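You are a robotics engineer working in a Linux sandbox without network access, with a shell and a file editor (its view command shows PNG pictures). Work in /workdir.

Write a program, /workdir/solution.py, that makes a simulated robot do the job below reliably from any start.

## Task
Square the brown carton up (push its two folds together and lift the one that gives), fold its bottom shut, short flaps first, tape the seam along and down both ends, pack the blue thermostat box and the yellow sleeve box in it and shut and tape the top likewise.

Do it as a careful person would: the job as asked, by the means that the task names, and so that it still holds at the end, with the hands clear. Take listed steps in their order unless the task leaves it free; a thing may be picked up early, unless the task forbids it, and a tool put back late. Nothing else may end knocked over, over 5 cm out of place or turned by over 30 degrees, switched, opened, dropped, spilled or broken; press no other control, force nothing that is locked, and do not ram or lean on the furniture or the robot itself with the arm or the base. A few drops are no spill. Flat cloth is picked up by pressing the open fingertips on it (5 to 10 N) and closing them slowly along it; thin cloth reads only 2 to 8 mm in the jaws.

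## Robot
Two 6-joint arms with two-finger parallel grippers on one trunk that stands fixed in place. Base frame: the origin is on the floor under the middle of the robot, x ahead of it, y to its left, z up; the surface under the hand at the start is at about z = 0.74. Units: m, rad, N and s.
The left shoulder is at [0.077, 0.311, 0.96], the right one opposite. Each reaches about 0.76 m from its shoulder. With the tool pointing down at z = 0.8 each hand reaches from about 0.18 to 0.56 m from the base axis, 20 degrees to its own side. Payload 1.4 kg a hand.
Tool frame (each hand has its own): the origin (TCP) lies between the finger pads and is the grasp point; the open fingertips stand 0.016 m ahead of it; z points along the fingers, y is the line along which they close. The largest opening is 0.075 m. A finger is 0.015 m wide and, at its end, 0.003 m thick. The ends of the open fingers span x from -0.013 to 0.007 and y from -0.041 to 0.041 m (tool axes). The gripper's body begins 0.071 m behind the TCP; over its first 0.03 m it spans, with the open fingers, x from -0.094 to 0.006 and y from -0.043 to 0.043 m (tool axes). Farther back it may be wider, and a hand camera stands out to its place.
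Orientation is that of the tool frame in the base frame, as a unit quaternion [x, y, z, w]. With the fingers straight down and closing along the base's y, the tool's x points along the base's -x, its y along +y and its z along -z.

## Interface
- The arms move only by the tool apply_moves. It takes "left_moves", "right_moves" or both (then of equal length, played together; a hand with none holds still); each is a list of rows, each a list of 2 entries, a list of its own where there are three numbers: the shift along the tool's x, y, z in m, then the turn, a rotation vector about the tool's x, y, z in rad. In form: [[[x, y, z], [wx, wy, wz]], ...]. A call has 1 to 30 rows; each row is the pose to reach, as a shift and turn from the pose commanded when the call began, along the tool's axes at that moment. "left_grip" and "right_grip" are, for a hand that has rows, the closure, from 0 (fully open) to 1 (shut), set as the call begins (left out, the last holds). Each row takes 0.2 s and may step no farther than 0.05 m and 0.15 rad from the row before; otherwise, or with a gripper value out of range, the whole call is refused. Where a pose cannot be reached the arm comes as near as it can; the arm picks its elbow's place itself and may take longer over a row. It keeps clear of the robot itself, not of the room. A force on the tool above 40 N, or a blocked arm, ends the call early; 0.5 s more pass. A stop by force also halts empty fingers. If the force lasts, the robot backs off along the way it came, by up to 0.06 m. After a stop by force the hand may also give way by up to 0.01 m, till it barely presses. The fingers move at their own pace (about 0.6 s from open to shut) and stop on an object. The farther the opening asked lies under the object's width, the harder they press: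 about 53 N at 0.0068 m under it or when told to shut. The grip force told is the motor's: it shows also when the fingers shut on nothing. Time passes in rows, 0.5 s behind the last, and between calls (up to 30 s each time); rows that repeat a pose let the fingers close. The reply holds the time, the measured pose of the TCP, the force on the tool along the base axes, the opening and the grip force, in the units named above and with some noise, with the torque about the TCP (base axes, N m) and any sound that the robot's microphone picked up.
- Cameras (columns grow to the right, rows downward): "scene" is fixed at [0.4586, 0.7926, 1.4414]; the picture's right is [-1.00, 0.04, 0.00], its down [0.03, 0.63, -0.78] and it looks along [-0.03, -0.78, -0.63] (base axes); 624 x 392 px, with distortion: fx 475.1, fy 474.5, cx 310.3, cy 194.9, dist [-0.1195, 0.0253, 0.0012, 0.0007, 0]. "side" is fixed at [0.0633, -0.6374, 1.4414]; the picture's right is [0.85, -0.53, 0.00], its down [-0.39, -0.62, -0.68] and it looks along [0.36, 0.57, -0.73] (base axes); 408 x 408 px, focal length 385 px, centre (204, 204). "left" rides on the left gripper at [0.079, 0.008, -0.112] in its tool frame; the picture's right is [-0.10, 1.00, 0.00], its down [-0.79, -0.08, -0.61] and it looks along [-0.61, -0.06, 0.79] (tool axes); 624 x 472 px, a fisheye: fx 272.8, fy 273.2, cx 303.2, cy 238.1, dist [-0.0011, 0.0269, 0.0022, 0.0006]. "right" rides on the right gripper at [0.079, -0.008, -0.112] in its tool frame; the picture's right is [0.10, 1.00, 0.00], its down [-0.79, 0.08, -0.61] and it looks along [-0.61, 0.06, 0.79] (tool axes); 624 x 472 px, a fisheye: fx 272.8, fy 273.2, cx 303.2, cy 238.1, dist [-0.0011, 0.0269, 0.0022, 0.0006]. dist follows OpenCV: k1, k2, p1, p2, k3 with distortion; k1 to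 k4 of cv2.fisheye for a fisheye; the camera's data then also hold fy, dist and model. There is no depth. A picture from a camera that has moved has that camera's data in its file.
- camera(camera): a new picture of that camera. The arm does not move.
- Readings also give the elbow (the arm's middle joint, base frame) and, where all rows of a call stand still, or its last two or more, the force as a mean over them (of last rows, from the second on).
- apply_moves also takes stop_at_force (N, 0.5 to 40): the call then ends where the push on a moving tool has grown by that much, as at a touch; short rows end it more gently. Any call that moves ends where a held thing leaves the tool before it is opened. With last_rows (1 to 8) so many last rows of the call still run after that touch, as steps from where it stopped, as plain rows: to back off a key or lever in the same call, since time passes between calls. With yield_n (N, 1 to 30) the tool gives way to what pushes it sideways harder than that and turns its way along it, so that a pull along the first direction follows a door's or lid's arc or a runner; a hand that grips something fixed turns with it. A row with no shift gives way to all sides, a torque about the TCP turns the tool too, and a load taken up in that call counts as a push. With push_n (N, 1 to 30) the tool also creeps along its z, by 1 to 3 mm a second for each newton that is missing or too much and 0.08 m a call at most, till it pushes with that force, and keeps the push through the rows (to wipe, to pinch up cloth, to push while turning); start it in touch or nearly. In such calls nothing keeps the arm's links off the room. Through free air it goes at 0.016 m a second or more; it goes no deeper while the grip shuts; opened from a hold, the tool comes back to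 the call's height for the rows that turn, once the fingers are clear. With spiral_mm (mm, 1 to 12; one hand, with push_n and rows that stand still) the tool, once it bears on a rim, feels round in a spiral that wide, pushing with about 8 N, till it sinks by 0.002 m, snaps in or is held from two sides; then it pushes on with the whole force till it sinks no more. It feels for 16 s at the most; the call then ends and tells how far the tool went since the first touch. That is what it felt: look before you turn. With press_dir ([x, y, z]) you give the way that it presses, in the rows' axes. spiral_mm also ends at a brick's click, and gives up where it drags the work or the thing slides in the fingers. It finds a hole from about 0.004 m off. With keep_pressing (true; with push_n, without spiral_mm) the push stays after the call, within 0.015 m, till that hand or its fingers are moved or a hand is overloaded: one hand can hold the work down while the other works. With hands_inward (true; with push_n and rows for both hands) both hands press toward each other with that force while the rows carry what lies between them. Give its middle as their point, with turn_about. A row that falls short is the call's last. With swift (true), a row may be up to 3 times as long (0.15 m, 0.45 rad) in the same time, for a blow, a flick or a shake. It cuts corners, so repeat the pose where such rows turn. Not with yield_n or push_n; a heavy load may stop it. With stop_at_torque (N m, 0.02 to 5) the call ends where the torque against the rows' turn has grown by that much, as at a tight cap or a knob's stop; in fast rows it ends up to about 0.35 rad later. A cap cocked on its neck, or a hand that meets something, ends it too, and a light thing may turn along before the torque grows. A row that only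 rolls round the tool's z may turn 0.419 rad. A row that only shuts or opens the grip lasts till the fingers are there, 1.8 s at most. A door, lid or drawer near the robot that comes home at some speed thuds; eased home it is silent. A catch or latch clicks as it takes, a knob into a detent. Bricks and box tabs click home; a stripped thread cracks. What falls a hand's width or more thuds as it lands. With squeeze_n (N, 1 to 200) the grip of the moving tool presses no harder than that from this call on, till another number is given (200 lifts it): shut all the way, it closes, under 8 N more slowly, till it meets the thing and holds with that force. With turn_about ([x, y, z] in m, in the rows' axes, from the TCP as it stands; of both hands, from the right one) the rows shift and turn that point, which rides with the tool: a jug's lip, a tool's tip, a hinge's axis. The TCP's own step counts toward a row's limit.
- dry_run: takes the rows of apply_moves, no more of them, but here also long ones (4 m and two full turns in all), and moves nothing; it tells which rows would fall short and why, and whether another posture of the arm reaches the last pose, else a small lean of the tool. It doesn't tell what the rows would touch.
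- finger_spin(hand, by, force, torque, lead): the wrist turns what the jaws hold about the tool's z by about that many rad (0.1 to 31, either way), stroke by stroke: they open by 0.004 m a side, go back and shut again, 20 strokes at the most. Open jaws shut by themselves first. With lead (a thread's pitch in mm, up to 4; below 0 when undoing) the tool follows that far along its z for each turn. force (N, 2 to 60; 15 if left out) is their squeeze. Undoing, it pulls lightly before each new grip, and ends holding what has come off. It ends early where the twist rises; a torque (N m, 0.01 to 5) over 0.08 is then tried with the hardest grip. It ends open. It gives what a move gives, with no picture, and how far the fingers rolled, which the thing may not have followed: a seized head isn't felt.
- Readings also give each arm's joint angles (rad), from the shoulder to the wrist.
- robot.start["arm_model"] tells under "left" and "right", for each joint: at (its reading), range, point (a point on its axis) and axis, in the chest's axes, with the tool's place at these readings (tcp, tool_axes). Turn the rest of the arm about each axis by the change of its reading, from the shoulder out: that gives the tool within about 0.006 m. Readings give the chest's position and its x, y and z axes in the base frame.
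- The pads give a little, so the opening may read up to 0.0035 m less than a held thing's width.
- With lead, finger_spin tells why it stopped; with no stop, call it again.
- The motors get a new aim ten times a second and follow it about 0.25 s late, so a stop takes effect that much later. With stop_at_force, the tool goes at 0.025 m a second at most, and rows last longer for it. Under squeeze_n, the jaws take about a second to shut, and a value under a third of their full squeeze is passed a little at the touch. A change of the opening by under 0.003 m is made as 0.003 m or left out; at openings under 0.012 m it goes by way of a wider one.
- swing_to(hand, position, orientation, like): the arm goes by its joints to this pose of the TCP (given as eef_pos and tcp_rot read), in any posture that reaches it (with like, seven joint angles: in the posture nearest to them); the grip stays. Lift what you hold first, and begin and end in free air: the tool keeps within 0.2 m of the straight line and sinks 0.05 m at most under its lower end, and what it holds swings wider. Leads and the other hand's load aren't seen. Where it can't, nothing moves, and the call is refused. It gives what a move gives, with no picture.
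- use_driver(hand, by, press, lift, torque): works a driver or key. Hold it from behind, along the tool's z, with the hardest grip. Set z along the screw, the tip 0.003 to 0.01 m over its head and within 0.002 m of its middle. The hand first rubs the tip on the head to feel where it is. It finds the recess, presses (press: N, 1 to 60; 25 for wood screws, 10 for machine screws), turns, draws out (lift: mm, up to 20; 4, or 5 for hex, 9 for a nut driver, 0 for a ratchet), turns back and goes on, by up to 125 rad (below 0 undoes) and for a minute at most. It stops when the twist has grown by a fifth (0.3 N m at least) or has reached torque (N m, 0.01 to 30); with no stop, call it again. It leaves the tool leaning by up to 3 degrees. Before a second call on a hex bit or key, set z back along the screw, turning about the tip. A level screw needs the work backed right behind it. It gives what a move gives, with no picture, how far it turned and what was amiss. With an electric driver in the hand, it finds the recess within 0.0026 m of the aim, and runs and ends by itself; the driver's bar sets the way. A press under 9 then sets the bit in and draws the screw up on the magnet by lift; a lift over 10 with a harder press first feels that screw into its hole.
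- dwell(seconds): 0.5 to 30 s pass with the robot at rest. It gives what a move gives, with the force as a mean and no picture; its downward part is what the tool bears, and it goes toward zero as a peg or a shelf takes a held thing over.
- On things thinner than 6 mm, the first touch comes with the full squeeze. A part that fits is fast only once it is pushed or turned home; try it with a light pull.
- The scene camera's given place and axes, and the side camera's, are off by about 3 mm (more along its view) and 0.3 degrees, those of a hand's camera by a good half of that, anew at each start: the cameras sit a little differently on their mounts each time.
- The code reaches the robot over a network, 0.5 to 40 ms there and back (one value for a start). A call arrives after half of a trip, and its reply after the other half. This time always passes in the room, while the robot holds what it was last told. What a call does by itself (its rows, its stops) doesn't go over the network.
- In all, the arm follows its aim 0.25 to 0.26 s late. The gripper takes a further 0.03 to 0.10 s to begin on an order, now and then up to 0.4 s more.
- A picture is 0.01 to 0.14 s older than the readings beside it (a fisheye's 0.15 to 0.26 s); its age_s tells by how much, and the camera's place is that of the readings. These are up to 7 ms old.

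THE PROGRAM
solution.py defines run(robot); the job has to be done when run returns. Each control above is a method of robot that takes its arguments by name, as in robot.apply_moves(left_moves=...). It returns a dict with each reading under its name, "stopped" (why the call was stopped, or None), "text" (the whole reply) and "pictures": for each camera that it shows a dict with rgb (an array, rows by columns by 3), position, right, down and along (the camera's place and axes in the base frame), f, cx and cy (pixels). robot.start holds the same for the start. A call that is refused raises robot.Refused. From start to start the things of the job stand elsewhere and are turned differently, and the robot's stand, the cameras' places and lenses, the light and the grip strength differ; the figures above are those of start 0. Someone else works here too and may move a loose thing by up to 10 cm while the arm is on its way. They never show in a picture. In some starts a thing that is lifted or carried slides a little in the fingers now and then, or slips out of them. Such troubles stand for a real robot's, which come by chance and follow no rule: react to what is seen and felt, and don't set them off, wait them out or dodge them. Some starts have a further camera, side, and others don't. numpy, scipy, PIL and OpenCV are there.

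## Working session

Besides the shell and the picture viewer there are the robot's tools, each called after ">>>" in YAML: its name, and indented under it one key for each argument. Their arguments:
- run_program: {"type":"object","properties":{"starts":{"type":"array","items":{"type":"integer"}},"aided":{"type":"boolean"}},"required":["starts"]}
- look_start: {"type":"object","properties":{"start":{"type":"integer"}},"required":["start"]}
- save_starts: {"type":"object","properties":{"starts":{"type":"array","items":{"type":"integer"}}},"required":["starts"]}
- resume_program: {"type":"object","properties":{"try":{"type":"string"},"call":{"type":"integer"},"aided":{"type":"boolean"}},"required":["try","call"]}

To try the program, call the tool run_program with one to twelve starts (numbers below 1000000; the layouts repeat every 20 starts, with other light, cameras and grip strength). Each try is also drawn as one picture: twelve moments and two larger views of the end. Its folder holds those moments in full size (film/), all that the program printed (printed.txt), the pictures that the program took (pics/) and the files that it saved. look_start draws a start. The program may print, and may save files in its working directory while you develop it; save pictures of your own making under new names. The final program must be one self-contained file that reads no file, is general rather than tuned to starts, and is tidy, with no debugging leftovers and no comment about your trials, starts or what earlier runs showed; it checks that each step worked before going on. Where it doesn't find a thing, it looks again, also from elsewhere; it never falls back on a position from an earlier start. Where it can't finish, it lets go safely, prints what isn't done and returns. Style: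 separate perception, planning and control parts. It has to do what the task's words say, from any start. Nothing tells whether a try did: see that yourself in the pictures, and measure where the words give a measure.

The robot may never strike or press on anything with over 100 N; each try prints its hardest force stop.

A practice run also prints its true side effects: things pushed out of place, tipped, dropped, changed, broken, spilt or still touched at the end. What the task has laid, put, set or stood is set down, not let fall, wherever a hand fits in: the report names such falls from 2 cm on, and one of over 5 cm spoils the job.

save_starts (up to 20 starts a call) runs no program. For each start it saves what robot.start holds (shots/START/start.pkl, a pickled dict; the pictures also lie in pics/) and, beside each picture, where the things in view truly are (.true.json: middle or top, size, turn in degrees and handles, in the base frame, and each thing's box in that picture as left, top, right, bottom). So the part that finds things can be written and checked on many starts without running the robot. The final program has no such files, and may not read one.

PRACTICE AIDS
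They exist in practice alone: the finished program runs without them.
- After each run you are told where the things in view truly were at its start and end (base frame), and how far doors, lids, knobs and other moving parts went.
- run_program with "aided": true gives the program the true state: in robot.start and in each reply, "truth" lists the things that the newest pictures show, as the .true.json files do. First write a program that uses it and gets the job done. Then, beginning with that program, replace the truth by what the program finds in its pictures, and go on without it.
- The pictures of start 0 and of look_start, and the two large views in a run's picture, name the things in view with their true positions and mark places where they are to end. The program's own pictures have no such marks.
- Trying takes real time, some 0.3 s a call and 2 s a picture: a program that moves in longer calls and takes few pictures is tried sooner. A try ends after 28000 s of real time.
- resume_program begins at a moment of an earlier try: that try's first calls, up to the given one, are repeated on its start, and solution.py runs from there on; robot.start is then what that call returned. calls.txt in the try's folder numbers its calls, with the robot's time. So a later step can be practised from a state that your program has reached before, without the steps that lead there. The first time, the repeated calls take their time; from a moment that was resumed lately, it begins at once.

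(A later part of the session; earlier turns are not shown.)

View /workdir/v/b.png

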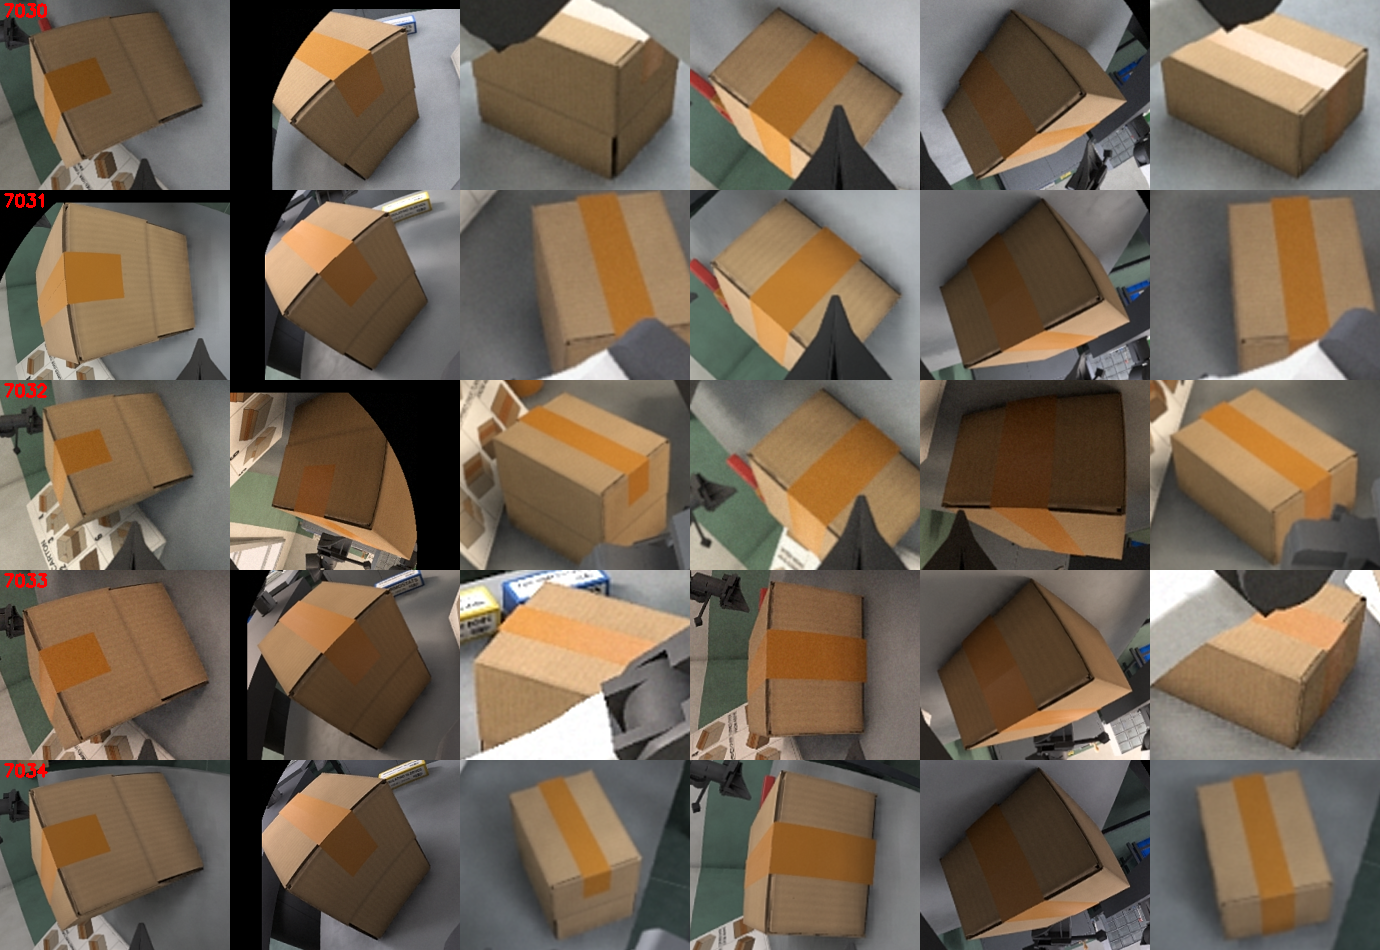

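View /workdir/v/c.png

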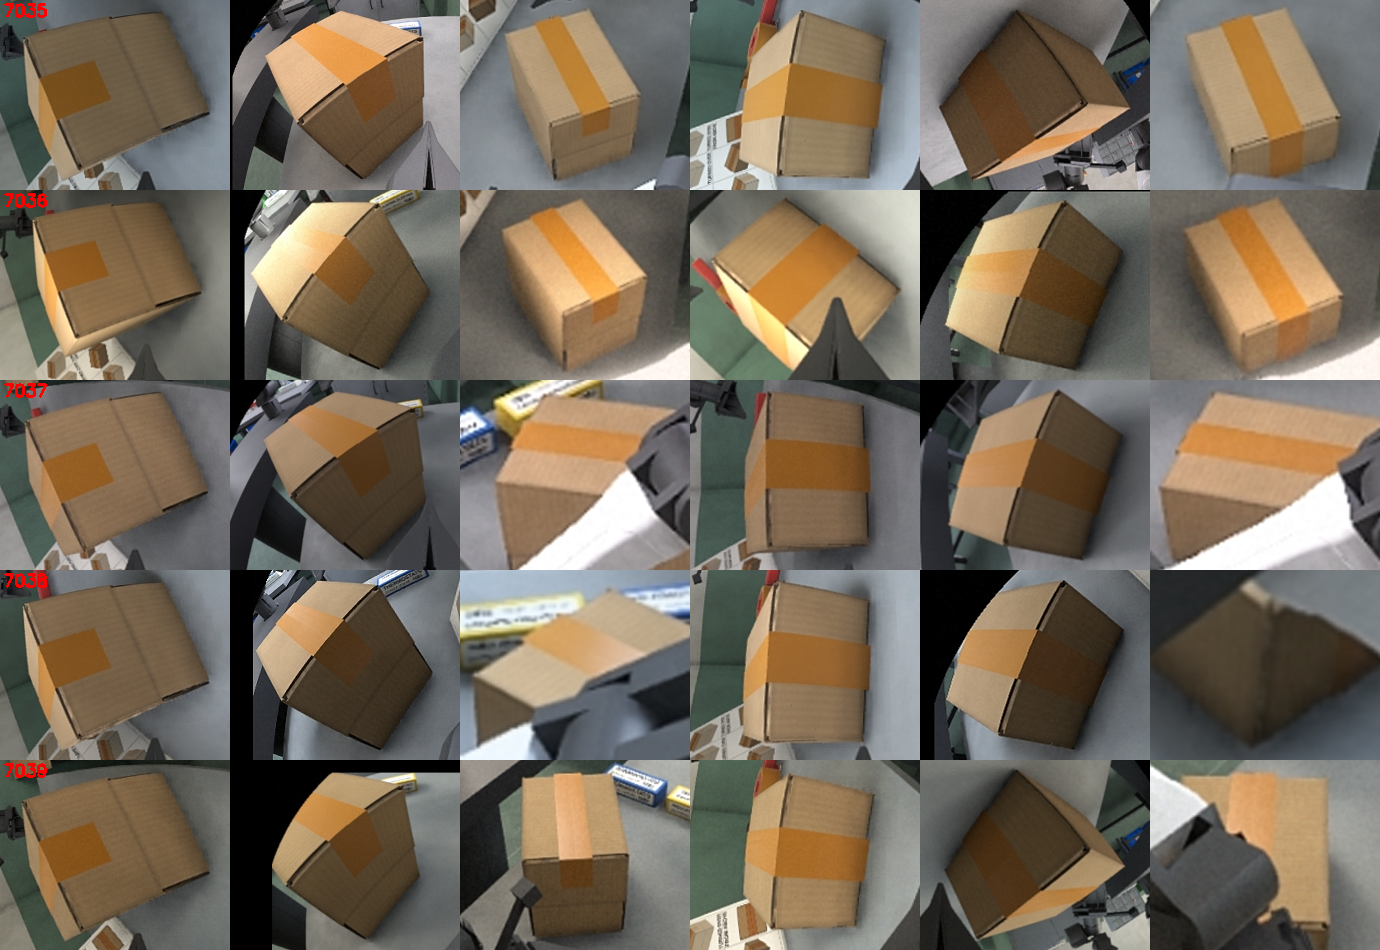

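View /workdir/v/a.png

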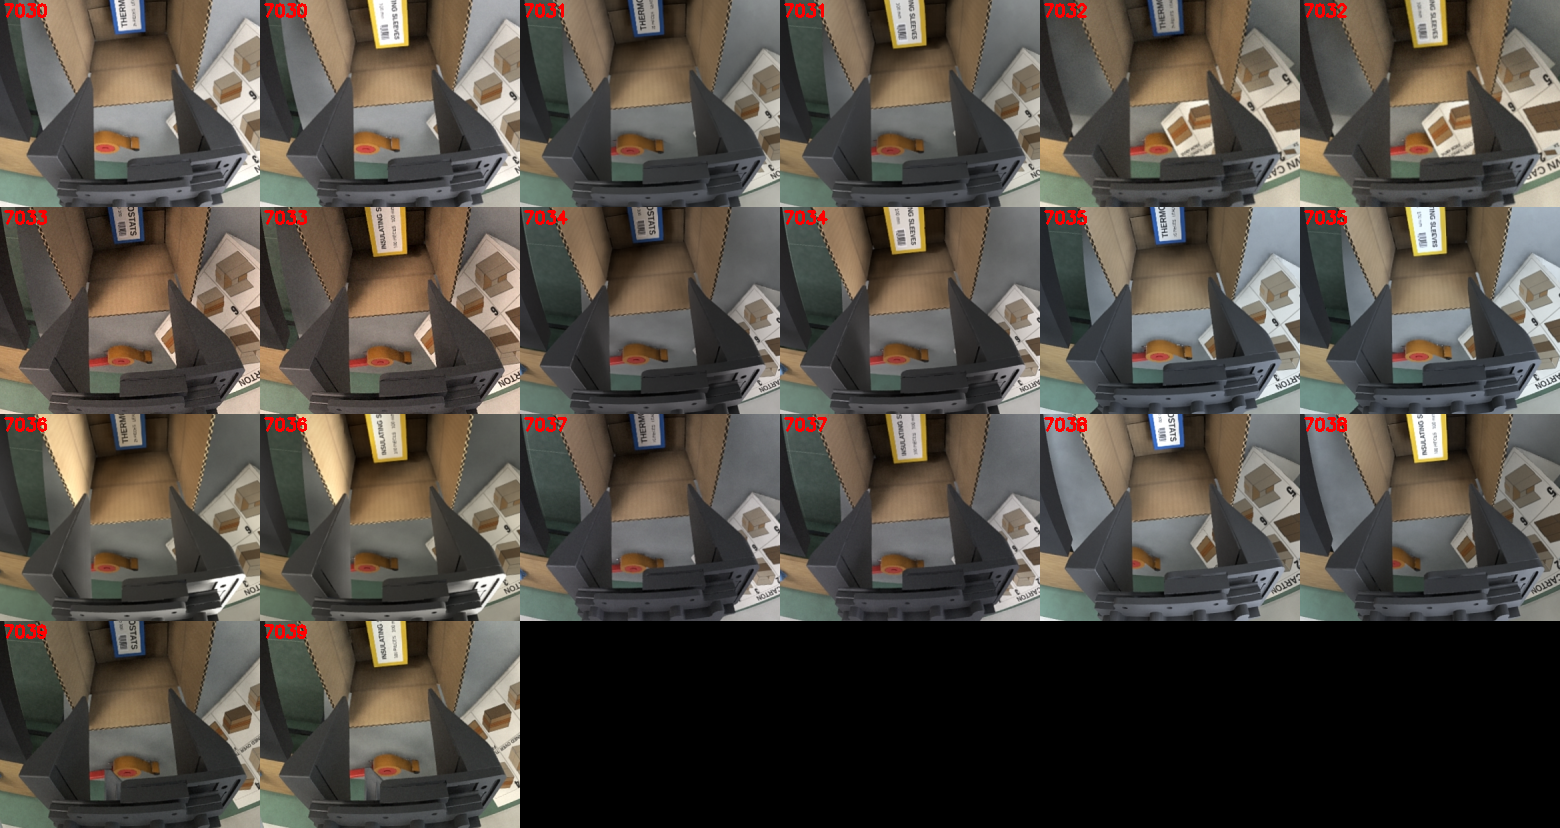

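>>> run_program:
  starts: [7040,7041,7042,7043,7044,7045,7046,7047,7048,7049]

```text
start 7040: the program ran to its end; ended at 782 s after 385 calls; force stops 0; side effects: none; picture: runs/140_start7040/film.png
truly, at the start (base frame, m): brown carton middle [0.388, -0.127, 0.742], turned -91.0 degrees; blue thermostat box middle [0.464, 0.097, 0.76], turned -64.0 degrees; brown carton inside top [0.344, -0.127, 0.818], turned -91.0 degrees; yellow sleeve box middle [0.576, 0.274, 0.76], turned 14.0 degrees; brown carton left bottom flap middle [0.304, -0.096, 0.748], turned to 0.0 degrees (shut 90.0, open 0.0); brown carton front bottom flap middle [0.3, -0.126, 0.742], turned to 0.0 degrees (shut 90.0, open 0.0); brown carton left wall middle [0.389, -0.097, 0.748], turned to 2.0 degrees (shut 90.0, open 0.0); brown carton back bottom flap middle [0.298, -0.276, 0.751], turned to 0.0 degrees (shut 90.0, open 0.0); brown carton back wall middle [0.387, -0.277, 0.751], turned to 178.0 degrees (shut 90.0, open 0.0); brown carton left top flap middle [0.474, -0.098, 0.748], turned to 0.0 degrees (shut 90.0, open 0.0); brown carton front top flap middle [0.477, -0.128, 0.742], turned to 0.0 degrees (shut 90.0, open 0.0); brown carton back top flap middle [0.476, -0.278, 0.751], turned to 0.0 degrees (shut 90.0, open 0.0)
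truly, at the end (base frame, m): brown carton middle [0.45, -0.058, 0.792], turned -54.0 degrees; red tape gun middle [0.495, -0.588, 0.769], turned 23.0 degrees; brown carton right top flap middle [0.428, -0.16, 0.839], turned to 90.0 degrees (shut 90.0, open 0.0); brown carton back wall middle [0.326, -0.15, 0.792], turned to 90.4 degrees (shut 90.0, open 0.0); brown carton back top flap middle [0.357, -0.127, 0.843], turned to 90.3 degrees (shut 90.0, open 0.0); brown carton right wall middle [0.451, -0.19, 0.792], turned to 89.6 degrees (shut 90.0, open 0.0); brown carton back bottom flap middle [0.357, -0.127, 0.742], turned to 90.0 degrees (shut 90.0, open 0.0); brown carton front top flap middle [0.419, -0.081, 0.843], turned to 90.3 degrees (shut 90.0, open 0.0)
truly, parts that move: brown carton left bottom flap turns from 90 (shut) to 0 (open) degrees: 0 at the start, 0 to 101.8 on the way, 89.7 at the end; brown carton front bottom flap turns from 90 (shut) to 0 (open) degrees: 0 at the start, -1.5 to 90.3 on the way, 90 at the end; brown carton left wall turns from 90 (shut) to 0 (open) degrees: 2 at the start, 2 to 132.1 on the way, 89.6 at the end; brown carton back bottom flap turns from 90 (shut) to 0 (open) degrees: 0 at the start, -23.2 to 90.3 on the way, 90 at the end; brown carton back wall turns from 90 (shut) to 0 (open) degrees: 178 at the start, 47.9 to 178 on the way, 90.4 at the end; brown carton left top flap turns from 90 (shut) to 0 (open) degrees: 0 at the start, 0 to 98 on the way, 90 at the end; brown carton front top flap turns from 90 (shut) to 0 (open) degrees: 0 at the start, -20.8 to 90.3 on the way, 90.3 at the end; brown carton back top flap turns from 90 (shut) to 0 (open) degrees: 0 at the start, 0 to 90.3 on the way, 90.3 at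 the end

start 7041: the program ran to its end; ended at 793 s after 418 calls; force stops 0; side effects: none; picture: runs/140_start7041/film.png
truly, at the start (base frame, m): brown carton middle [0.388, -0.181, 0.742], turned -112.0 degrees; blue thermostat box middle [0.28, 0.009, 0.76], turned 9.0 degrees; brown carton inside top [0.347, -0.165, 0.818], turned -112.0 degrees; yellow sleeve box middle [0.542, 0.053, 0.76], turned -23.0 degrees; brown carton back bottom flap middle [0.25, -0.288, 0.751], turned to 0.0 degrees (shut 90.0, open 0.0); brown carton front bottom flap middle [0.306, -0.148, 0.742], turned to 0.0 degrees (shut 90.0, open 0.0); brown carton back wall middle [0.333, -0.32, 0.751], turned to 178.0 degrees (shut 90.0, open 0.0); brown carton left bottom flap middle [0.32, -0.122, 0.748], turned to 0.0 degrees (shut 90.0, open 0.0); brown carton left wall middle [0.399, -0.153, 0.748], turned to 2.0 degrees (shut 90.0, open 0.0); brown carton back top flap middle [0.415, -0.353, 0.751], turned to 0.0 degrees (shut 90.0, open 0.0); brown carton left top flap middle [0.478, -0.184, 0.748], turned to 0.0 degrees (shut 90.0, open 0.0); brown carton front top flap middle [0.471, -0.214, 0.742], turned to 0.0 degrees (shut 90.0, open 0.0); leaflet middle [0.713, -0.307, 0.873], turned -95.0 degrees
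truly, at the end (base frame, m): brown carton middle [0.453, -0.078, 0.792], turned -56.0 degrees; red tape gun middle [0.435, -0.619, 0.769], turned 0.0 degrees; brown carton right top flap middle [0.428, -0.178, 0.839], turned to 89.9 degrees (shut 90.0, open 0.0); brown carton back top flap middle [0.358, -0.143, 0.843], turned to 90.2 degrees (shut 90.0, open 0.0); brown carton back wall middle [0.326, -0.165, 0.792], turned to 90.4 degrees (shut 90.0, open 0.0); brown carton right wall middle [0.449, -0.21, 0.792], turned to 89.6 degrees (shut 90.0, open 0.0); brown carton back bottom flap middle [0.358, -0.143, 0.742], turned to 90.0 degrees (shut 90.0, open 0.0); brown carton front top flap middle [0.421, -0.099, 0.843], turned to 90.0 degrees (shut 90.0, open 0.0); brown carton left top flap middle [0.351, -0.064, 0.839], turned to 89.9 degrees (shut 90.0, open 0.0)
truly, parts that move: brown carton back bottom flap turns from 90 (shut) to 0 (open) degrees: 0 at the start, -23.6 to 90.3 on the way, 90 at the end; brown carton front bottom flap turns from 90 (shut) to 0 (open) degrees: 0 at the start, 0 to 90.3 on the way, 90 at the end; brown carton back wall turns from 90 (shut) to 0 (open) degrees: 178 at the start, 49.1 to 178 on the way, 90.4 at the end; brown carton left bottom flap turns from 90 (shut) to 0 (open) degrees: 0 at the start, 0 to 99.4 on the way, 89.7 at the end; brown carton left wall turns from 90 (shut) to 0 (open) degrees: 2 at the start, 2 to 130.9 on the way, 89.6 at the end; brown carton back top flap turns from 90 (shut) to 0 (open) degrees: 0 at the start, -0.1 to 90.3 on the way, 90.2 at the end; brown carton left top flap turns from 90 (shut) to 0 (open) degrees: 0 at the start, 0 to 97.7 on the way, 89.9 at the end; brown carton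 front top flap turns from 90 (shut) to 0 (open) degrees: 0 at the start, -17.1 to 90 on the way, 90 at the end

start 7042: the program ran to its end; ended at 1047 s after 541 calls; force stops 0; side effects: none; picture: runs/140_start7042/film.png
truly, at the start (base frame, m): brown carton middle [0.476, -0.274, 0.742], turned -94.0 degrees; blue thermostat box middle [0.399, -0.067, 0.76], turned 34.0 degrees; brown carton inside top [0.432, -0.271, 0.818], turned -94.0 degrees; yellow sleeve box middle [0.58, 0.017, 0.76], turned 80.0 degrees; brown carton left bottom flap middle [0.393, -0.239, 0.748], turned to 0.0 degrees (shut 90.0, open 0.0); brown carton front bottom flap middle [0.387, -0.268, 0.742], turned to 0.0 degrees (shut 90.0, open 0.0); brown carton left wall middle [0.478, -0.244, 0.748], turned to 2.0 degrees (shut 90.0, open 0.0); brown carton back bottom flap middle [0.378, -0.418, 0.751], turned to 0.0 degrees (shut 90.0, open 0.0); brown carton right bottom flap middle [0.38, -0.448, 0.744], turned to -0.0 degrees (shut 90.0, open 0.0); brown carton back wall middle [0.466, -0.424, 0.751], turned to 178.0 degrees (shut 90.0, open 0.0); brown carton left top flap middle [0.563, -0.249, 0.748], turned to 0.0 degrees (shut 90.0, open 0.0); brown carton front top flap middle [0.565, -0.28, 0.742], turned to 0.0 degrees (shut 90.0, open 0.0); brown carton right wall middle [0.465, -0.454, 0.744], turned to 2.0 degrees (shut 90.0, open 0.0); brown carton back top flap middle [0.555, -0.429, 0.751], turned to 0.0 degrees (shut 90.0, open 0.0); brown carton right top flap middle [0.549, -0.459, 0.744], turned to -0.0 degrees (shut 90.0, open 0.0)
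truly, at the end (base frame, m): brown carton middle [0.463, -0.081, 0.792], turned -60.0 degrees; brown carton right top flap middle [0.432, -0.179, 0.839], turned to 89.9 degrees (shut 90.0, open 0.0); brown carton back top flap middle [0.364, -0.14, 0.843], turned to 90.2 degrees (shut 90.0, open 0.0); brown carton right wall middle [0.451, -0.212, 0.792], turned to 89.6 degrees (shut 90.0, open 0.0); brown carton back wall middle [0.331, -0.159, 0.792], turned to 90.4 degrees (shut 90.0, open 0.0); red tape gun middle [0.485, -0.682, 0.769], turned 15.0 degrees; brown carton back bottom flap middle [0.364, -0.14, 0.742], turned to 90.0 degrees (shut 90.0, open 0.0); brown carton front top flap middle [0.43, -0.1, 0.843], turned to 90.2 degrees (shut 90.0, open 0.0); brown carton left top flap middle [0.363, -0.061, 0.839], turned to 89.9 degrees (shut 90.0, open 0.0)
truly, parts that move: brown carton left bottom flap turns from 90 (shut) to 0 (open) degrees: 0 at the start, 0 to 103.5 on the way, 89.7 at the end; brown carton front bottom flap turns from 90 (shut) to 0 (open) degrees: 0 at the start, 0 to 90.3 on the way, 90 at the end; brown carton left wall turns from 90 (shut) to 0 (open) degrees: 2 at the start, 2 to 132.5 on the way, 89.6 at the end; brown carton back bottom flap turns from 90 (shut) to 0 (open) degrees: 0 at the start, -24.2 to 90.3 on the way, 90 at the end; brown carton right bottom flap turns from 90 (shut) to 0 (open) degrees: -0 at the start, -0 to 99.1 on the way, 89.7 at the end; brown carton back wall turns from 90 (shut) to 0 (open) degrees: 178 at the start, 47.5 to 178 on the way, 90.4 at the end; brown carton left top flap turns from 90 (shut) to 0 (open) degrees: 0 at the start, 0 to 98.2 on the way, 89.9 at the end; brown carton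 front top flap turns from 90 (shut) to 0 (open) degrees: 0 at the start, -0.6 to 90.2 on the way, 90.2 at the end
Trying again: the tape does not stick all along.
Trying again: a move stopped: stopped in row 6 (right hand): the held thing left the tool; the commanded pose is now the measured one.

start 7043: the program ran to its end; ended at 799 s after 405 calls; force stops 0; side effects: none; picture: runs/140_start7043/film.png
truly, at the start (base frame, m): brown carton middle [0.402, -0.27, 0.742], turned -87.0 degrees; blue thermostat box middle [0.558, -0.058, 0.76], turned -14.0 degrees; brown carton inside top [0.358, -0.273, 0.818], turned -87.0 degrees; yellow sleeve box middle [0.393, -0.032, 0.76], turned 112.0 degrees; brown carton front bottom flap middle [0.314, -0.275, 0.742], turned to 0.0 degrees (shut 90.0, open 0.0); brown carton left bottom flap middle [0.316, -0.245, 0.748], turned to 0.0 degrees (shut 90.0, open 0.0); brown carton back bottom flap middle [0.322, -0.425, 0.751], turned to 0.0 degrees (shut 90.0, open 0.0); brown carton left wall middle [0.401, -0.24, 0.748], turned to 2.0 degrees (shut 90.0, open 0.0); brown carton back wall middle [0.411, -0.42, 0.751], turned to 178.0 degrees (shut 90.0, open 0.0); brown carton left top flap middle [0.486, -0.235, 0.748], turned to 0.0 degrees (shut 90.0, open 0.0); brown carton front top flap middle [0.491, -0.265, 0.742], turned to 0.0 degrees (shut 90.0, open 0.0); brown carton back top flap middle [0.5, -0.415, 0.751], turned to 0.0 degrees (shut 90.0, open 0.0)
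truly, at the end (base frame, m): brown carton middle [0.45, -0.057, 0.792], turned -54.0 degrees; brown carton right top flap middle [0.43, -0.158, 0.839], turned to 90.0 degrees (shut 90.0, open 0.0); brown carton back wall middle [0.327, -0.149, 0.792], turned to 90.4 degrees (shut 90.0, open 0.0); brown carton back top flap middle [0.358, -0.126, 0.843], turned to 90.3 degrees (shut 90.0, open 0.0); brown carton right wall middle [0.452, -0.189, 0.792], turned to 89.6 degrees (shut 90.0, open 0.0); red tape gun middle [0.503, -0.715, 0.769], turned 0.0 degrees; brown carton back bottom flap middle [0.358, -0.126, 0.742], turned to 90.0 degrees (shut 90.0, open 0.0); brown carton front top flap middle [0.42, -0.079, 0.843], turned to 90.3 degrees (shut 90.0, open 0.0)
truly, parts that move: brown carton front bottom flap turns from 90 (shut) to 0 (open) degrees: 0 at the start, -1.5 to 90.3 on the way, 90 at the end; brown carton left bottom flap turns from 90 (shut) to 0 (open) degrees: 0 at the start, 0 to 103.2 on the way, 89.7 at the end; brown carton back bottom flap turns from 90 (shut) to 0 (open) degrees: 0 at the start, -23.3 to 90.3 on the way, 90 at the end; brown carton left wall turns from 90 (shut) to 0 (open) degrees: 2 at the start, 2 to 131.6 on the way, 89.5 at the end; brown carton back wall turns from 90 (shut) to 0 (open) degrees: 178 at the start, 48.4 to 178 on the way, 90.4 at the end; brown carton left top flap turns from 90 (shut) to 0 (open) degrees: 0 at the start, 0 to 98.2 on the way, 90 at the end; brown carton front top flap turns from 90 (shut) to 0 (open) degrees: 0 at the start, -25.9 to 90.3 on the way, 90.3 at the end; brown carton back top flap turns from 90 (shut) to 0 (open) degrees: 0 at the start, 0 to 90.3 on the way, 90.3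 at the end

start 7044: the program ran to its end; ended at 854 s after 445 calls; force stops 0; side effects: none; picture: runs/140_start7044/film.png
truly, at the start (base frame, m): brown carton middle [0.314, -0.172, 0.742], turned -84.0 degrees; blue thermostat box middle [0.305, 0.028, 0.76], turned -161.0 degrees; brown carton inside top [0.27, -0.177, 0.818], turned -84.0 degrees; yellow sleeve box middle [0.371, 0.174, 0.76], turned 172.0 degrees; brown carton left wall middle [0.311, -0.142, 0.748], turned to 2.0 degrees (shut 90.0, open 0.0); brown carton left bottom flap middle [0.227, -0.151, 0.748], turned to 0.0 degrees (shut 90.0, open 0.0); brown carton front bottom flap middle [0.226, -0.181, 0.742], turned to 0.0 degrees (shut 90.0, open 0.0); brown carton left top flap middle [0.396, -0.133, 0.748], turned to 0.0 degrees (shut 90.0, open 0.0); brown carton front top flap middle [0.403, -0.163, 0.742], turned to 0.0 degrees (shut 90.0, open 0.0); brown carton back wall middle [0.33, -0.321, 0.751], turned to 178.0 degrees (shut 90.0, open 0.0); brown carton back bottom flap middle [0.241, -0.33, 0.751], turned to 0.0 degrees (shut 90.0, open 0.0); brown carton back top flap middle [0.418, -0.312, 0.751], turned to 0.0 degrees (shut 90.0, open 0.0); brown carton right wall middle [0.333, -0.351, 0.744], turned to 2.0 degrees (shut 90.0, open 0.0); brown carton right bottom flap middle [0.248, -0.36, 0.744], turned to -0.0 degrees (shut 90.0, open 0.0); brown carton right top flap middle [0.417, -0.342, 0.744], turned to -0.0 degrees (shut 90.0, open 0.0); leaflet middle [0.586, -0.114, 0.873], turned -89.0 degrees
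truly, at the end (base frame, m): brown carton middle [0.425, -0.099, 0.792], turned -59.0 degrees; red tape gun middle [0.369, -0.588, 0.769], turned -12.0 degrees; brown carton right top flap middle [0.394, -0.198, 0.839], turned to 90.0 degrees (shut 90.0, open 0.0); brown carton right wall middle [0.414, -0.23, 0.792], turned to 89.6 degrees (shut 90.0, open 0.0); brown carton back top flap middle [0.326, -0.159, 0.843], turned to 90.3 degrees (shut 90.0, open 0.0); brown carton back wall middle [0.293, -0.179, 0.792], turned to 90.4 degrees (shut 90.0, open 0.0); brown carton front top flap middle [0.392, -0.118, 0.843], turned to 90.3 degrees (shut 90.0, open 0.0); brown carton back bottom flap middle [0.326, -0.159, 0.742], turned to 90.0 degrees (shut 90.0, open 0.0); brown carton left top flap middle [0.324, -0.08, 0.839], turned to 90.0 degrees (shut 90.0, open 0.0)
truly, parts that move: brown carton left wall turns from 90 (shut) to 0 (open) degrees: 2 at the start, 2 to 131.1 on the way, 89.6 at the end; brown carton left bottom flap turns from 90 (shut) to 0 (open) degrees: 0 at the start, 0 to 98.1 on the way, 89.7 at the end; brown carton front bottom flap turns from 90 (shut) to 0 (open) degrees: 0 at the start, 0 to 90.3 on the way, 90 at the end; brown carton left top flap turns from 90 (shut) to 0 (open) degrees: 0 at the start, -0.8 to 97.7 on the way, 90 at the end; brown carton front top flap turns from 90 (shut) to 0 (open) degrees: 0 at the start, -1.4 to 90.3 on the way, 90.3 at the end; brown carton back wall turns from 90 (shut) to 0 (open) degrees: 178 at the start, 48.9 to 178 on the way, 90.4 at the end; brown carton back bottom flap turns from 90 (shut) to 0 (open) degrees: 0 at the start, -41.8 to 90.3 on the way, 90 at the end; brown carton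 back top flap turns from 90 (shut) to 0 (open) degrees: 0 at the start, 0 to 90.3 on the way, 90.3 at the end
Trying again: the carton does not stay square.

start 7045: the program ran to its end; ended at 799 s after 412 calls; force stops 0; side effects: none; picture: runs/140_start7045/film.png
truly, at the start (base frame, m): brown carton middle [0.305, -0.254, 0.742], turned -86.0 degrees; blue thermostat box middle [0.45, -0.064, 0.76], turned 109.0 degrees; brown carton inside top [0.261, -0.257, 0.818], turned -86.0 degrees; yellow sleeve box middle [0.444, 0.124, 0.76], turned 3.0 degrees; brown carton left wall middle [0.303, -0.224, 0.748], turned to 2.0 degrees (shut 90.0, open 0.0); brown carton left bottom flap middle [0.218, -0.23, 0.748], turned to 0.0 degrees (shut 90.0, open 0.0); brown carton front bottom flap middle [0.217, -0.26, 0.742], turned to 0.0 degrees (shut 90.0, open 0.0); brown carton back wall middle [0.316, -0.403, 0.751], turned to 178.0 degrees (shut 90.0, open 0.0); brown carton back bottom flap middle [0.228, -0.41, 0.751], turned to 0.0 degrees (shut 90.0, open 0.0); brown carton left top flap middle [0.388, -0.217, 0.748], turned to 0.0 degrees (shut 90.0, open 0.0); brown carton front top flap middle [0.394, -0.247, 0.742], turned to 0.0 degrees (shut 90.0, open 0.0); brown carton back top flap middle [0.405, -0.397, 0.751], turned to 0.0 degrees (shut 90.0, open 0.0); leaflet middle [0.653, -0.277, 0.873], turned -96.0 degrees; red tape gun middle [0.374, -0.629, 0.769], turned 21.0 degrees
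truly, at the end (base frame, m): brown carton middle [0.457, -0.063, 0.792], turned -58.0 degrees; red tape gun middle [0.372, -0.633, 0.769], turned 21.0 degrees; brown carton right top flap middle [0.428, -0.162, 0.839], turned to 90.0 degrees (shut 90.0, open 0.0); brown carton right wall middle [0.448, -0.195, 0.792], turned to 89.6 degrees (shut 90.0, open 0.0); brown carton back top flap middle [0.359, -0.125, 0.843], turned to 90.3 degrees (shut 90.0, open 0.0); brown carton back wall middle [0.327, -0.145, 0.792], turned to 90.4 degrees (shut 90.0, open 0.0); brown carton back bottom flap middle [0.359, -0.125, 0.742], turned to 90.0 degrees (shut 90.0, open 0.0); brown carton front top flap middle [0.424, -0.083, 0.843], turned to 90.3 degrees (shut 90.0, open 0.0)
truly, parts that move: brown carton left wall turns from 90 (shut) to 0 (open) degrees: 2 at the start, 2 to 130.3 on the way, 89.6 at the end; brown carton left bottom flap turns from 90 (shut) to 0 (open) degrees: 0 at the start, 0 to 101.6 on the way, 89.7 at the end; brown carton front bottom flap turns from 90 (shut) to 0 (open) degrees: 0 at the start, -1.5 to 90.3 on the way, 90 at the end; brown carton back wall turns from 90 (shut) to 0 (open) degrees: 178 at the start, 49.7 to 178 on the way, 90.4 at the end; brown carton back bottom flap turns from 90 (shut) to 0 (open) degrees: 0 at the start, -20.8 to 90.1 on the way, 90 at the end; brown carton left top flap turns from 90 (shut) to 0 (open) degrees: 0 at the start, -0.2 to 98 on the way, 90 at the end; brown carton front top flap turns from 90 (shut) to 0 (open) degrees: 0 at the start, -0.4 to 90.3 on the way, 90.3 at the end; brown carton back top flap turns from 90 (shut) to 0 (open) degrees: 0 at the start, -0.7 to 90.3 on the way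, 90.3 at the end
Trying again: the yellow sleeve box has slid in the fingers.

start 7046: the program ran to its end; ended at 807 s after 418 calls; force stops 0; side effects: none; picture: runs/140_start7046/film.png
truly, at the start (base frame, m): brown carton middle [0.445, -0.155, 0.742], turned -90.0 degrees; blue thermostat box middle [0.519, 0.013, 0.76], turned -16.0 degrees; brown carton inside top [0.4, -0.155, 0.818], turned -90.0 degrees; yellow sleeve box middle [0.487, 0.176, 0.76], turned 1.0 degrees; brown carton front bottom flap middle [0.356, -0.155, 0.742], turned to 0.0 degrees (shut 90.0, open 0.0); brown carton left bottom flap middle [0.36, -0.125, 0.748], turned to 0.0 degrees (shut 90.0, open 0.0); brown carton back bottom flap middle [0.356, -0.305, 0.751], turned to 0.0 degrees (shut 90.0, open 0.0); brown carton left wall middle [0.445, -0.125, 0.748], turned to 2.0 degrees (shut 90.0, open 0.0); brown carton right bottom flap middle [0.36, -0.335, 0.744], turned to -0.0 degrees (shut 90.0, open 0.0); brown carton back wall middle [0.445, -0.305, 0.751], turned to 178.0 degrees (shut 90.0, open 0.0); brown carton right wall middle [0.445, -0.335, 0.744], turned to 2.0 degrees (shut 90.0, open 0.0); brown carton left top flap middle [0.53, -0.125, 0.748], turned to 0.0 degrees (shut 90.0, open 0.0); brown carton front top flap middle [0.534, -0.155, 0.742], turned to 0.0 degrees (shut 90.0, open 0.0); brown carton back top flap middle [0.534, -0.305, 0.751], turned to 0.0 degrees (shut 90.0, open 0.0)
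truly, at the end (base frame, m): brown carton middle [0.451, -0.053, 0.792], turned -53.0 degrees; red tape gun middle [0.483, -0.595, 0.769], turned 10.0 degrees; brown carton right top flap middle [0.431, -0.155, 0.839], turned to 90.0 degrees (shut 90.0, open 0.0); brown carton back wall middle [0.329, -0.146, 0.792], turned to 90.4 degrees (shut 90.0, open 0.0); brown carton back top flap middle [0.359, -0.124, 0.843], turned to 90.3 degrees (shut 90.0, open 0.0); brown carton right wall middle [0.454, -0.185, 0.792], turned to 89.6 degrees (shut 90.0, open 0.0); brown carton back bottom flap middle [0.359, -0.124, 0.742], turned to 90.0 degrees (shut 90.0, open 0.0); brown carton front top flap middle [0.421, -0.076, 0.843], turned to 90.3 degrees (shut 90.0, open 0.0)
truly, parts that move: brown carton front bottom flap turns from 90 (shut) to 0 (open) degrees: 0 at the start, -1.5 to 90.3 on the way, 90 at the end; brown carton left bottom flap turns from 90 (shut) to 0 (open) degrees: 0 at the start, 0 to 102.8 on the way, 89.7 at the end; brown carton back bottom flap turns from 90 (shut) to 0 (open) degrees: 0 at the start, -23.6 to 90.3 on the way, 90 at the end; brown carton left wall turns from 90 (shut) to 0 (open) degrees: 2 at the start, 2 to 132.1 on the way, 89.6 at the end; brown carton right bottom flap turns from 90 (shut) to 0 (open) degrees: -0 at the start, -0 to 98.2 on the way, 89.7 at the end; brown carton back wall turns from 90 (shut) to 0 (open) degrees: 178 at the start, 47.9 to 178 on the way, 90.4 at the end; brown carton right wall turns from 90 (shut) to 0 (open) degrees: 2 at the start, 2 to 132.1 on the way, 89.6 at the end; brown carton left top flap turns from 90 (shut) to 0 (open) degrees: 0 at the start, 0 to 97.9 on the way,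 90 at the end

start 7047: the program ran to its end; ended at 877 s after 454 calls; force stops 0; side effects: none; picture: runs/140_start7047/film.png
truly, at the start (base frame, m): brown carton middle [0.381, -0.248, 0.742], turned -60.0 degrees; blue thermostat box middle [0.63, -0.067, 0.76], turned -34.0 degrees; brown carton inside top [0.342, -0.271, 0.818], turned -60.0 degrees; yellow sleeve box middle [0.441, -0.027, 0.76], turned 6.0 degrees; brown carton left bottom flap middle [0.292, -0.265, 0.748], turned to 0.0 degrees (shut 90.0, open 0.0); brown carton front bottom flap middle [0.304, -0.293, 0.742], turned to 0.0 degrees (shut 90.0, open 0.0); brown carton left wall middle [0.365, -0.222, 0.748], turned to 2.0 degrees (shut 90.0, open 0.0); brown carton back bottom flap middle [0.379, -0.423, 0.751], turned to 0.0 degrees (shut 90.0, open 0.0); brown carton back wall middle [0.456, -0.378, 0.751], turned to 178.0 degrees (shut 90.0, open 0.0); brown carton left top flap middle [0.439, -0.18, 0.748], turned to 0.0 degrees (shut 90.0, open 0.0); brown carton front top flap middle [0.457, -0.204, 0.742], turned to 0.0 degrees (shut 90.0, open 0.0); brown carton back top flap middle [0.533, -0.334, 0.751], turned to 0.0 degrees (shut 90.0, open 0.0)
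truly, at the end (base frame, m): brown carton middle [0.451, -0.061, 0.792], turned -54.0 degrees; brown carton right top flap middle [0.428, -0.162, 0.839], turned to 90.0 degrees (shut 90.0, open 0.0); brown carton back wall middle [0.326, -0.151, 0.792], turned to 90.4 degrees (shut 90.0, open 0.0); brown carton back top flap middle [0.357, -0.129, 0.843], turned to 90.3 degrees (shut 90.0, open 0.0); brown carton right wall middle [0.45, -0.193, 0.792], turned to 89.6 degrees (shut 90.0, open 0.0); red tape gun middle [0.511, -0.668, 0.769], turned 20.0 degrees; brown carton back bottom flap middle [0.357, -0.129, 0.742], turned to 90.0 degrees (shut 90.0, open 0.0); brown carton front top flap middle [0.419, -0.083, 0.843], turned to 90.3 degrees (shut 90.0, open 0.0)
truly, parts that move: brown carton left bottom flap turns from 90 (shut) to 0 (open) degrees: 0 at the start, 0 to 101.3 on the way, 89.7 at the end; brown carton front bottom flap turns from 90 (shut) to 0 (open) degrees: 0 at the start, -1.5 to 90.3 on the way, 90 at the end; brown carton left wall turns from 90 (shut) to 0 (open) degrees: 2 at the start, 2 to 131.9 on the way, 89.6 at the end; brown carton back bottom flap turns from 90 (shut) to 0 (open) degrees: 0 at the start, -23.9 to 90.3 on the way, 90 at the end; brown carton back wall turns from 90 (shut) to 0 (open) degrees: 178 at the start, 48.1 to 178 on the way, 90.4 at the end; brown carton left top flap turns from 90 (shut) to 0 (open) degrees: 0 at the start, 0 to 98 on the way, 90 at the end; brown carton front top flap turns from 90 (shut) to 0 (open) degrees: 0 at the start, -25.6 to 90.3 on the way, 90.3 at the end; brown carton back top flap turns from 90 (shut) to 0 (open) degrees: 0 at the start, 0 to 90.3 on the way, 90.3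 at the end

start 7048: the program ran to its end; ended at 817 s after 421 calls; force stops 0; side effects: none; picture: runs/140_start7048/film.png
truly, at the start (base frame, m): brown carton middle [0.483, -0.261, 0.742], turned -85.0 degrees; blue thermostat box middle [0.458, -0.029, 0.76], turned -123.0 degrees; brown carton inside top [0.438, -0.265, 0.818], turned -85.0 degrees; yellow sleeve box middle [0.642, -0.093, 0.76], turned -179.0 degrees; brown carton left bottom flap middle [0.396, -0.238, 0.748], turned to 0.0 degrees (shut 90.0, open 0.0); brown carton front bottom flap middle [0.394, -0.268, 0.742], turned to 0.0 degrees (shut 90.0, open 0.0); brown carton left wall middle [0.48, -0.231, 0.748], turned to 2.0 degrees (shut 90.0, open 0.0); brown carton back bottom flap middle [0.406, -0.418, 0.751], turned to 0.0 degrees (shut 90.0, open 0.0); brown carton back wall middle [0.495, -0.411, 0.751], turned to 178.0 degrees (shut 90.0, open 0.0); brown carton left top flap middle [0.565, -0.225, 0.748], turned to 0.0 degrees (shut 90.0, open 0.0); brown carton front top flap middle [0.571, -0.254, 0.742], turned to 0.0 degrees (shut 90.0, open 0.0); brown carton back top flap middle [0.583, -0.404, 0.751], turned to 0.0 degrees (shut 90.0, open 0.0)
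truly, at the end (base frame, m): brown carton middle [0.45, -0.058, 0.792], turned -54.0 degrees; brown carton right top flap middle [0.429, -0.159, 0.839], turned to 90.0 degrees (shut 90.0, open 0.0); brown carton back wall middle [0.326, -0.149, 0.792], turned to 90.4 degrees (shut 90.0, open 0.0); brown carton back top flap middle [0.357, -0.127, 0.843], turned to 90.3 degrees (shut 90.0, open 0.0); brown carton right wall middle [0.451, -0.19, 0.792], turned to 89.6 degrees (shut 90.0, open 0.0); red tape gun middle [0.533, -0.645, 0.769], turned -11.0 degrees; brown carton back bottom flap middle [0.357, -0.127, 0.742], turned to 90.0 degrees (shut 90.0, open 0.0); brown carton front top flap middle [0.419, -0.081, 0.843], turned to 90.3 degrees (shut 90.0, open 0.0)
truly, parts that move: brown carton left bottom flap turns from 90 (shut) to 0 (open) degrees: 0 at the start, 0 to 101.5 on the way, 89.7 at the end; brown carton front bottom flap turns from 90 (shut) to 0 (open) degrees: 0 at the start, -1.5 to 90.3 on the way, 90 at the end; brown carton left wall turns from 90 (shut) to 0 (open) degrees: 2 at the start, 2 to 133.1 on the way, 89.6 at the end; brown carton back bottom flap turns from 90 (shut) to 0 (open) degrees: 0 at the start, -23.9 to 90.3 on the way, 90 at the end; brown carton back wall turns from 90 (shut) to 0 (open) degrees: 178 at the start, 46.9 to 178 on the way, 90.4 at the end; brown carton left top flap turns from 90 (shut) to 0 (open) degrees: 0 at the start, 0 to 98 on the way, 90 at the end; brown carton front top flap turns from 90 (shut) to 0 (open) degrees: 0 at the start, -21.6 to 90.3 on the way, 90.3 at the end; brown carton back top flap turns from 90 (shut) to 0 (open) degrees: 0 at the start, 0 to 90.3 on the way, 90.3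 at the end

start 7049: the program ran to its end; ended at 820 s after 419 calls; force stops 0; side effects: none; picture: runs/140_start7049/film.png
truly, at the start (base frame, m): brown carton middle [0.445, -0.155, 0.742], turned -90.0 degrees; blue thermostat box middle [0.429, 0.009, 0.76], turned -180.0 degrees; brown carton inside top [0.4, -0.155, 0.818], turned -90.0 degrees; yellow sleeve box middle [0.477, 0.167, 0.76], turned 83.0 degrees; brown carton back bottom flap middle [0.356, -0.305, 0.751], turned to 0.0 degrees (shut 90.0, open 0.0); brown carton front bottom flap middle [0.356, -0.155, 0.742], turned to 0.0 degrees (shut 90.0, open 0.0); brown carton left bottom flap middle [0.36, -0.125, 0.748], turned to 0.0 degrees (shut 90.0, open 0.0); brown carton back wall middle [0.445, -0.305, 0.751], turned to 178.0 degrees (shut 90.0, open 0.0); brown carton left wall middle [0.445, -0.125, 0.748], turned to 2.0 degrees (shut 90.0, open 0.0); brown carton back top flap middle [0.534, -0.305, 0.751], turned to 0.0 degrees (shut 90.0, open 0.0); brown carton front top flap middle [0.534, -0.155, 0.742], turned to 0.0 degrees (shut 90.0, open 0.0); brown carton left top flap middle [0.53, -0.125, 0.748], turned to 0.0 degrees (shut 90.0, open 0.0)
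truly, at the end (base frame, m): brown carton middle [0.456, -0.083, 0.792], turned -59.0 degrees; red tape gun middle [0.484, -0.591, 0.769], turned 10.0 degrees; brown carton right top flap middle [0.426, -0.182, 0.839], turned to 90.0 degrees (shut 90.0, open 0.0); brown carton right wall middle [0.446, -0.215, 0.792], turned to 89.6 degrees (shut 90.0, open 0.0); brown carton back top flap middle [0.357, -0.144, 0.843], turned to 90.3 degrees (shut 90.0, open 0.0); brown carton back wall middle [0.325, -0.164, 0.792], turned to 90.4 degrees (shut 90.0, open 0.0); brown carton back bottom flap middle [0.357, -0.144, 0.742], turned to 90.0 degrees (shut 90.0, open 0.0); brown carton front top flap middle [0.423, -0.103, 0.843], turned to 90.3 degrees (shut 90.0, open 0.0); brown carton left top flap middle [0.355, -0.065, 0.839], turned to 90.0 degrees (shut 90.0, open 0.0)
truly, parts that move: brown carton back bottom flap turns from 90 (shut) to 0 (open) degrees: 0 at the start, -23.1 to 90.3 on the way, 90 at the end; brown carton front bottom flap turns from 90 (shut) to 0 (open) degrees: 0 at the start, -1.5 to 90.3 on the way, 90 at the end; brown carton left bottom flap turns from 90 (shut) to 0 (open) degrees: 0 at the start, 0 to 101.9 on the way, 89.7 at the end; brown carton back wall turns from 90 (shut) to 0 (open) degrees: 178 at the start, 48.6 to 178 on the way, 90.4 at the end; brown carton left wall turns from 90 (shut) to 0 (open) degrees: 2 at the start, 2 to 131.4 on the way, 89.6 at the end; brown carton back top flap turns from 90 (shut) to 0 (open) degrees: 0 at the start, 0 to 90.3 on the way, 90.3 at the end; brown carton front top flap turns from 90 (shut) to 0 (open) degrees: 0 at the start, -19.8 to 90.3 on the way, 90.3 at the end; brown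 carton left top flap turns from 90 (shut) to 0 (open) degrees: 0 at the start, 0 to 98 on the way, 90 at the end
Trying again: the blue thermostat box is not between the fingers.
```

```bash
cd /workdir && cmp solution.py final_139.py && echo same && dev/tp runs/140_start704[0-4] && cp v/a.png v/t140a.png && dev/tp runs/140_start704[5-9] && cp v/a.png v/t140b.png && dev/ins runs/140_start* && cp v/a.png v/i140.png && dev/ends runs/140_start* && cp v/a.png v/e140.png
```

```text
same
runs/140_start7040 [252, 409]
runs/140_start7041 [260, 266, 419, 425]
runs/140_start7042 [265, 271, 277, 291, 297, 303, 356, 551]
runs/140_start7043 [262, 415]
runs/140_start7044 [297, 450]
runs/140_start7045 [262, 437]
runs/140_start7046 [264, 270, 423, 429]
runs/140_start7047 [311, 463]
runs/140_start7048 [277, 430]
runs/140_start7049 [273, 426]
runs/140_start7040 [298, 317]
runs/140_start7041 [312, 328]
runs/140_start7042 [402, 418]
runs/140_start7043 [308, 324]
runs/140_start7044 [343, 359]
runs/140_start7045 [308, 324, 346]
runs/140_start7046 [316, 332]
runs/140_start7047 [357, 373]
runs/140_start7048 [323, 339]
runs/140_start7049 [319, 335]
```

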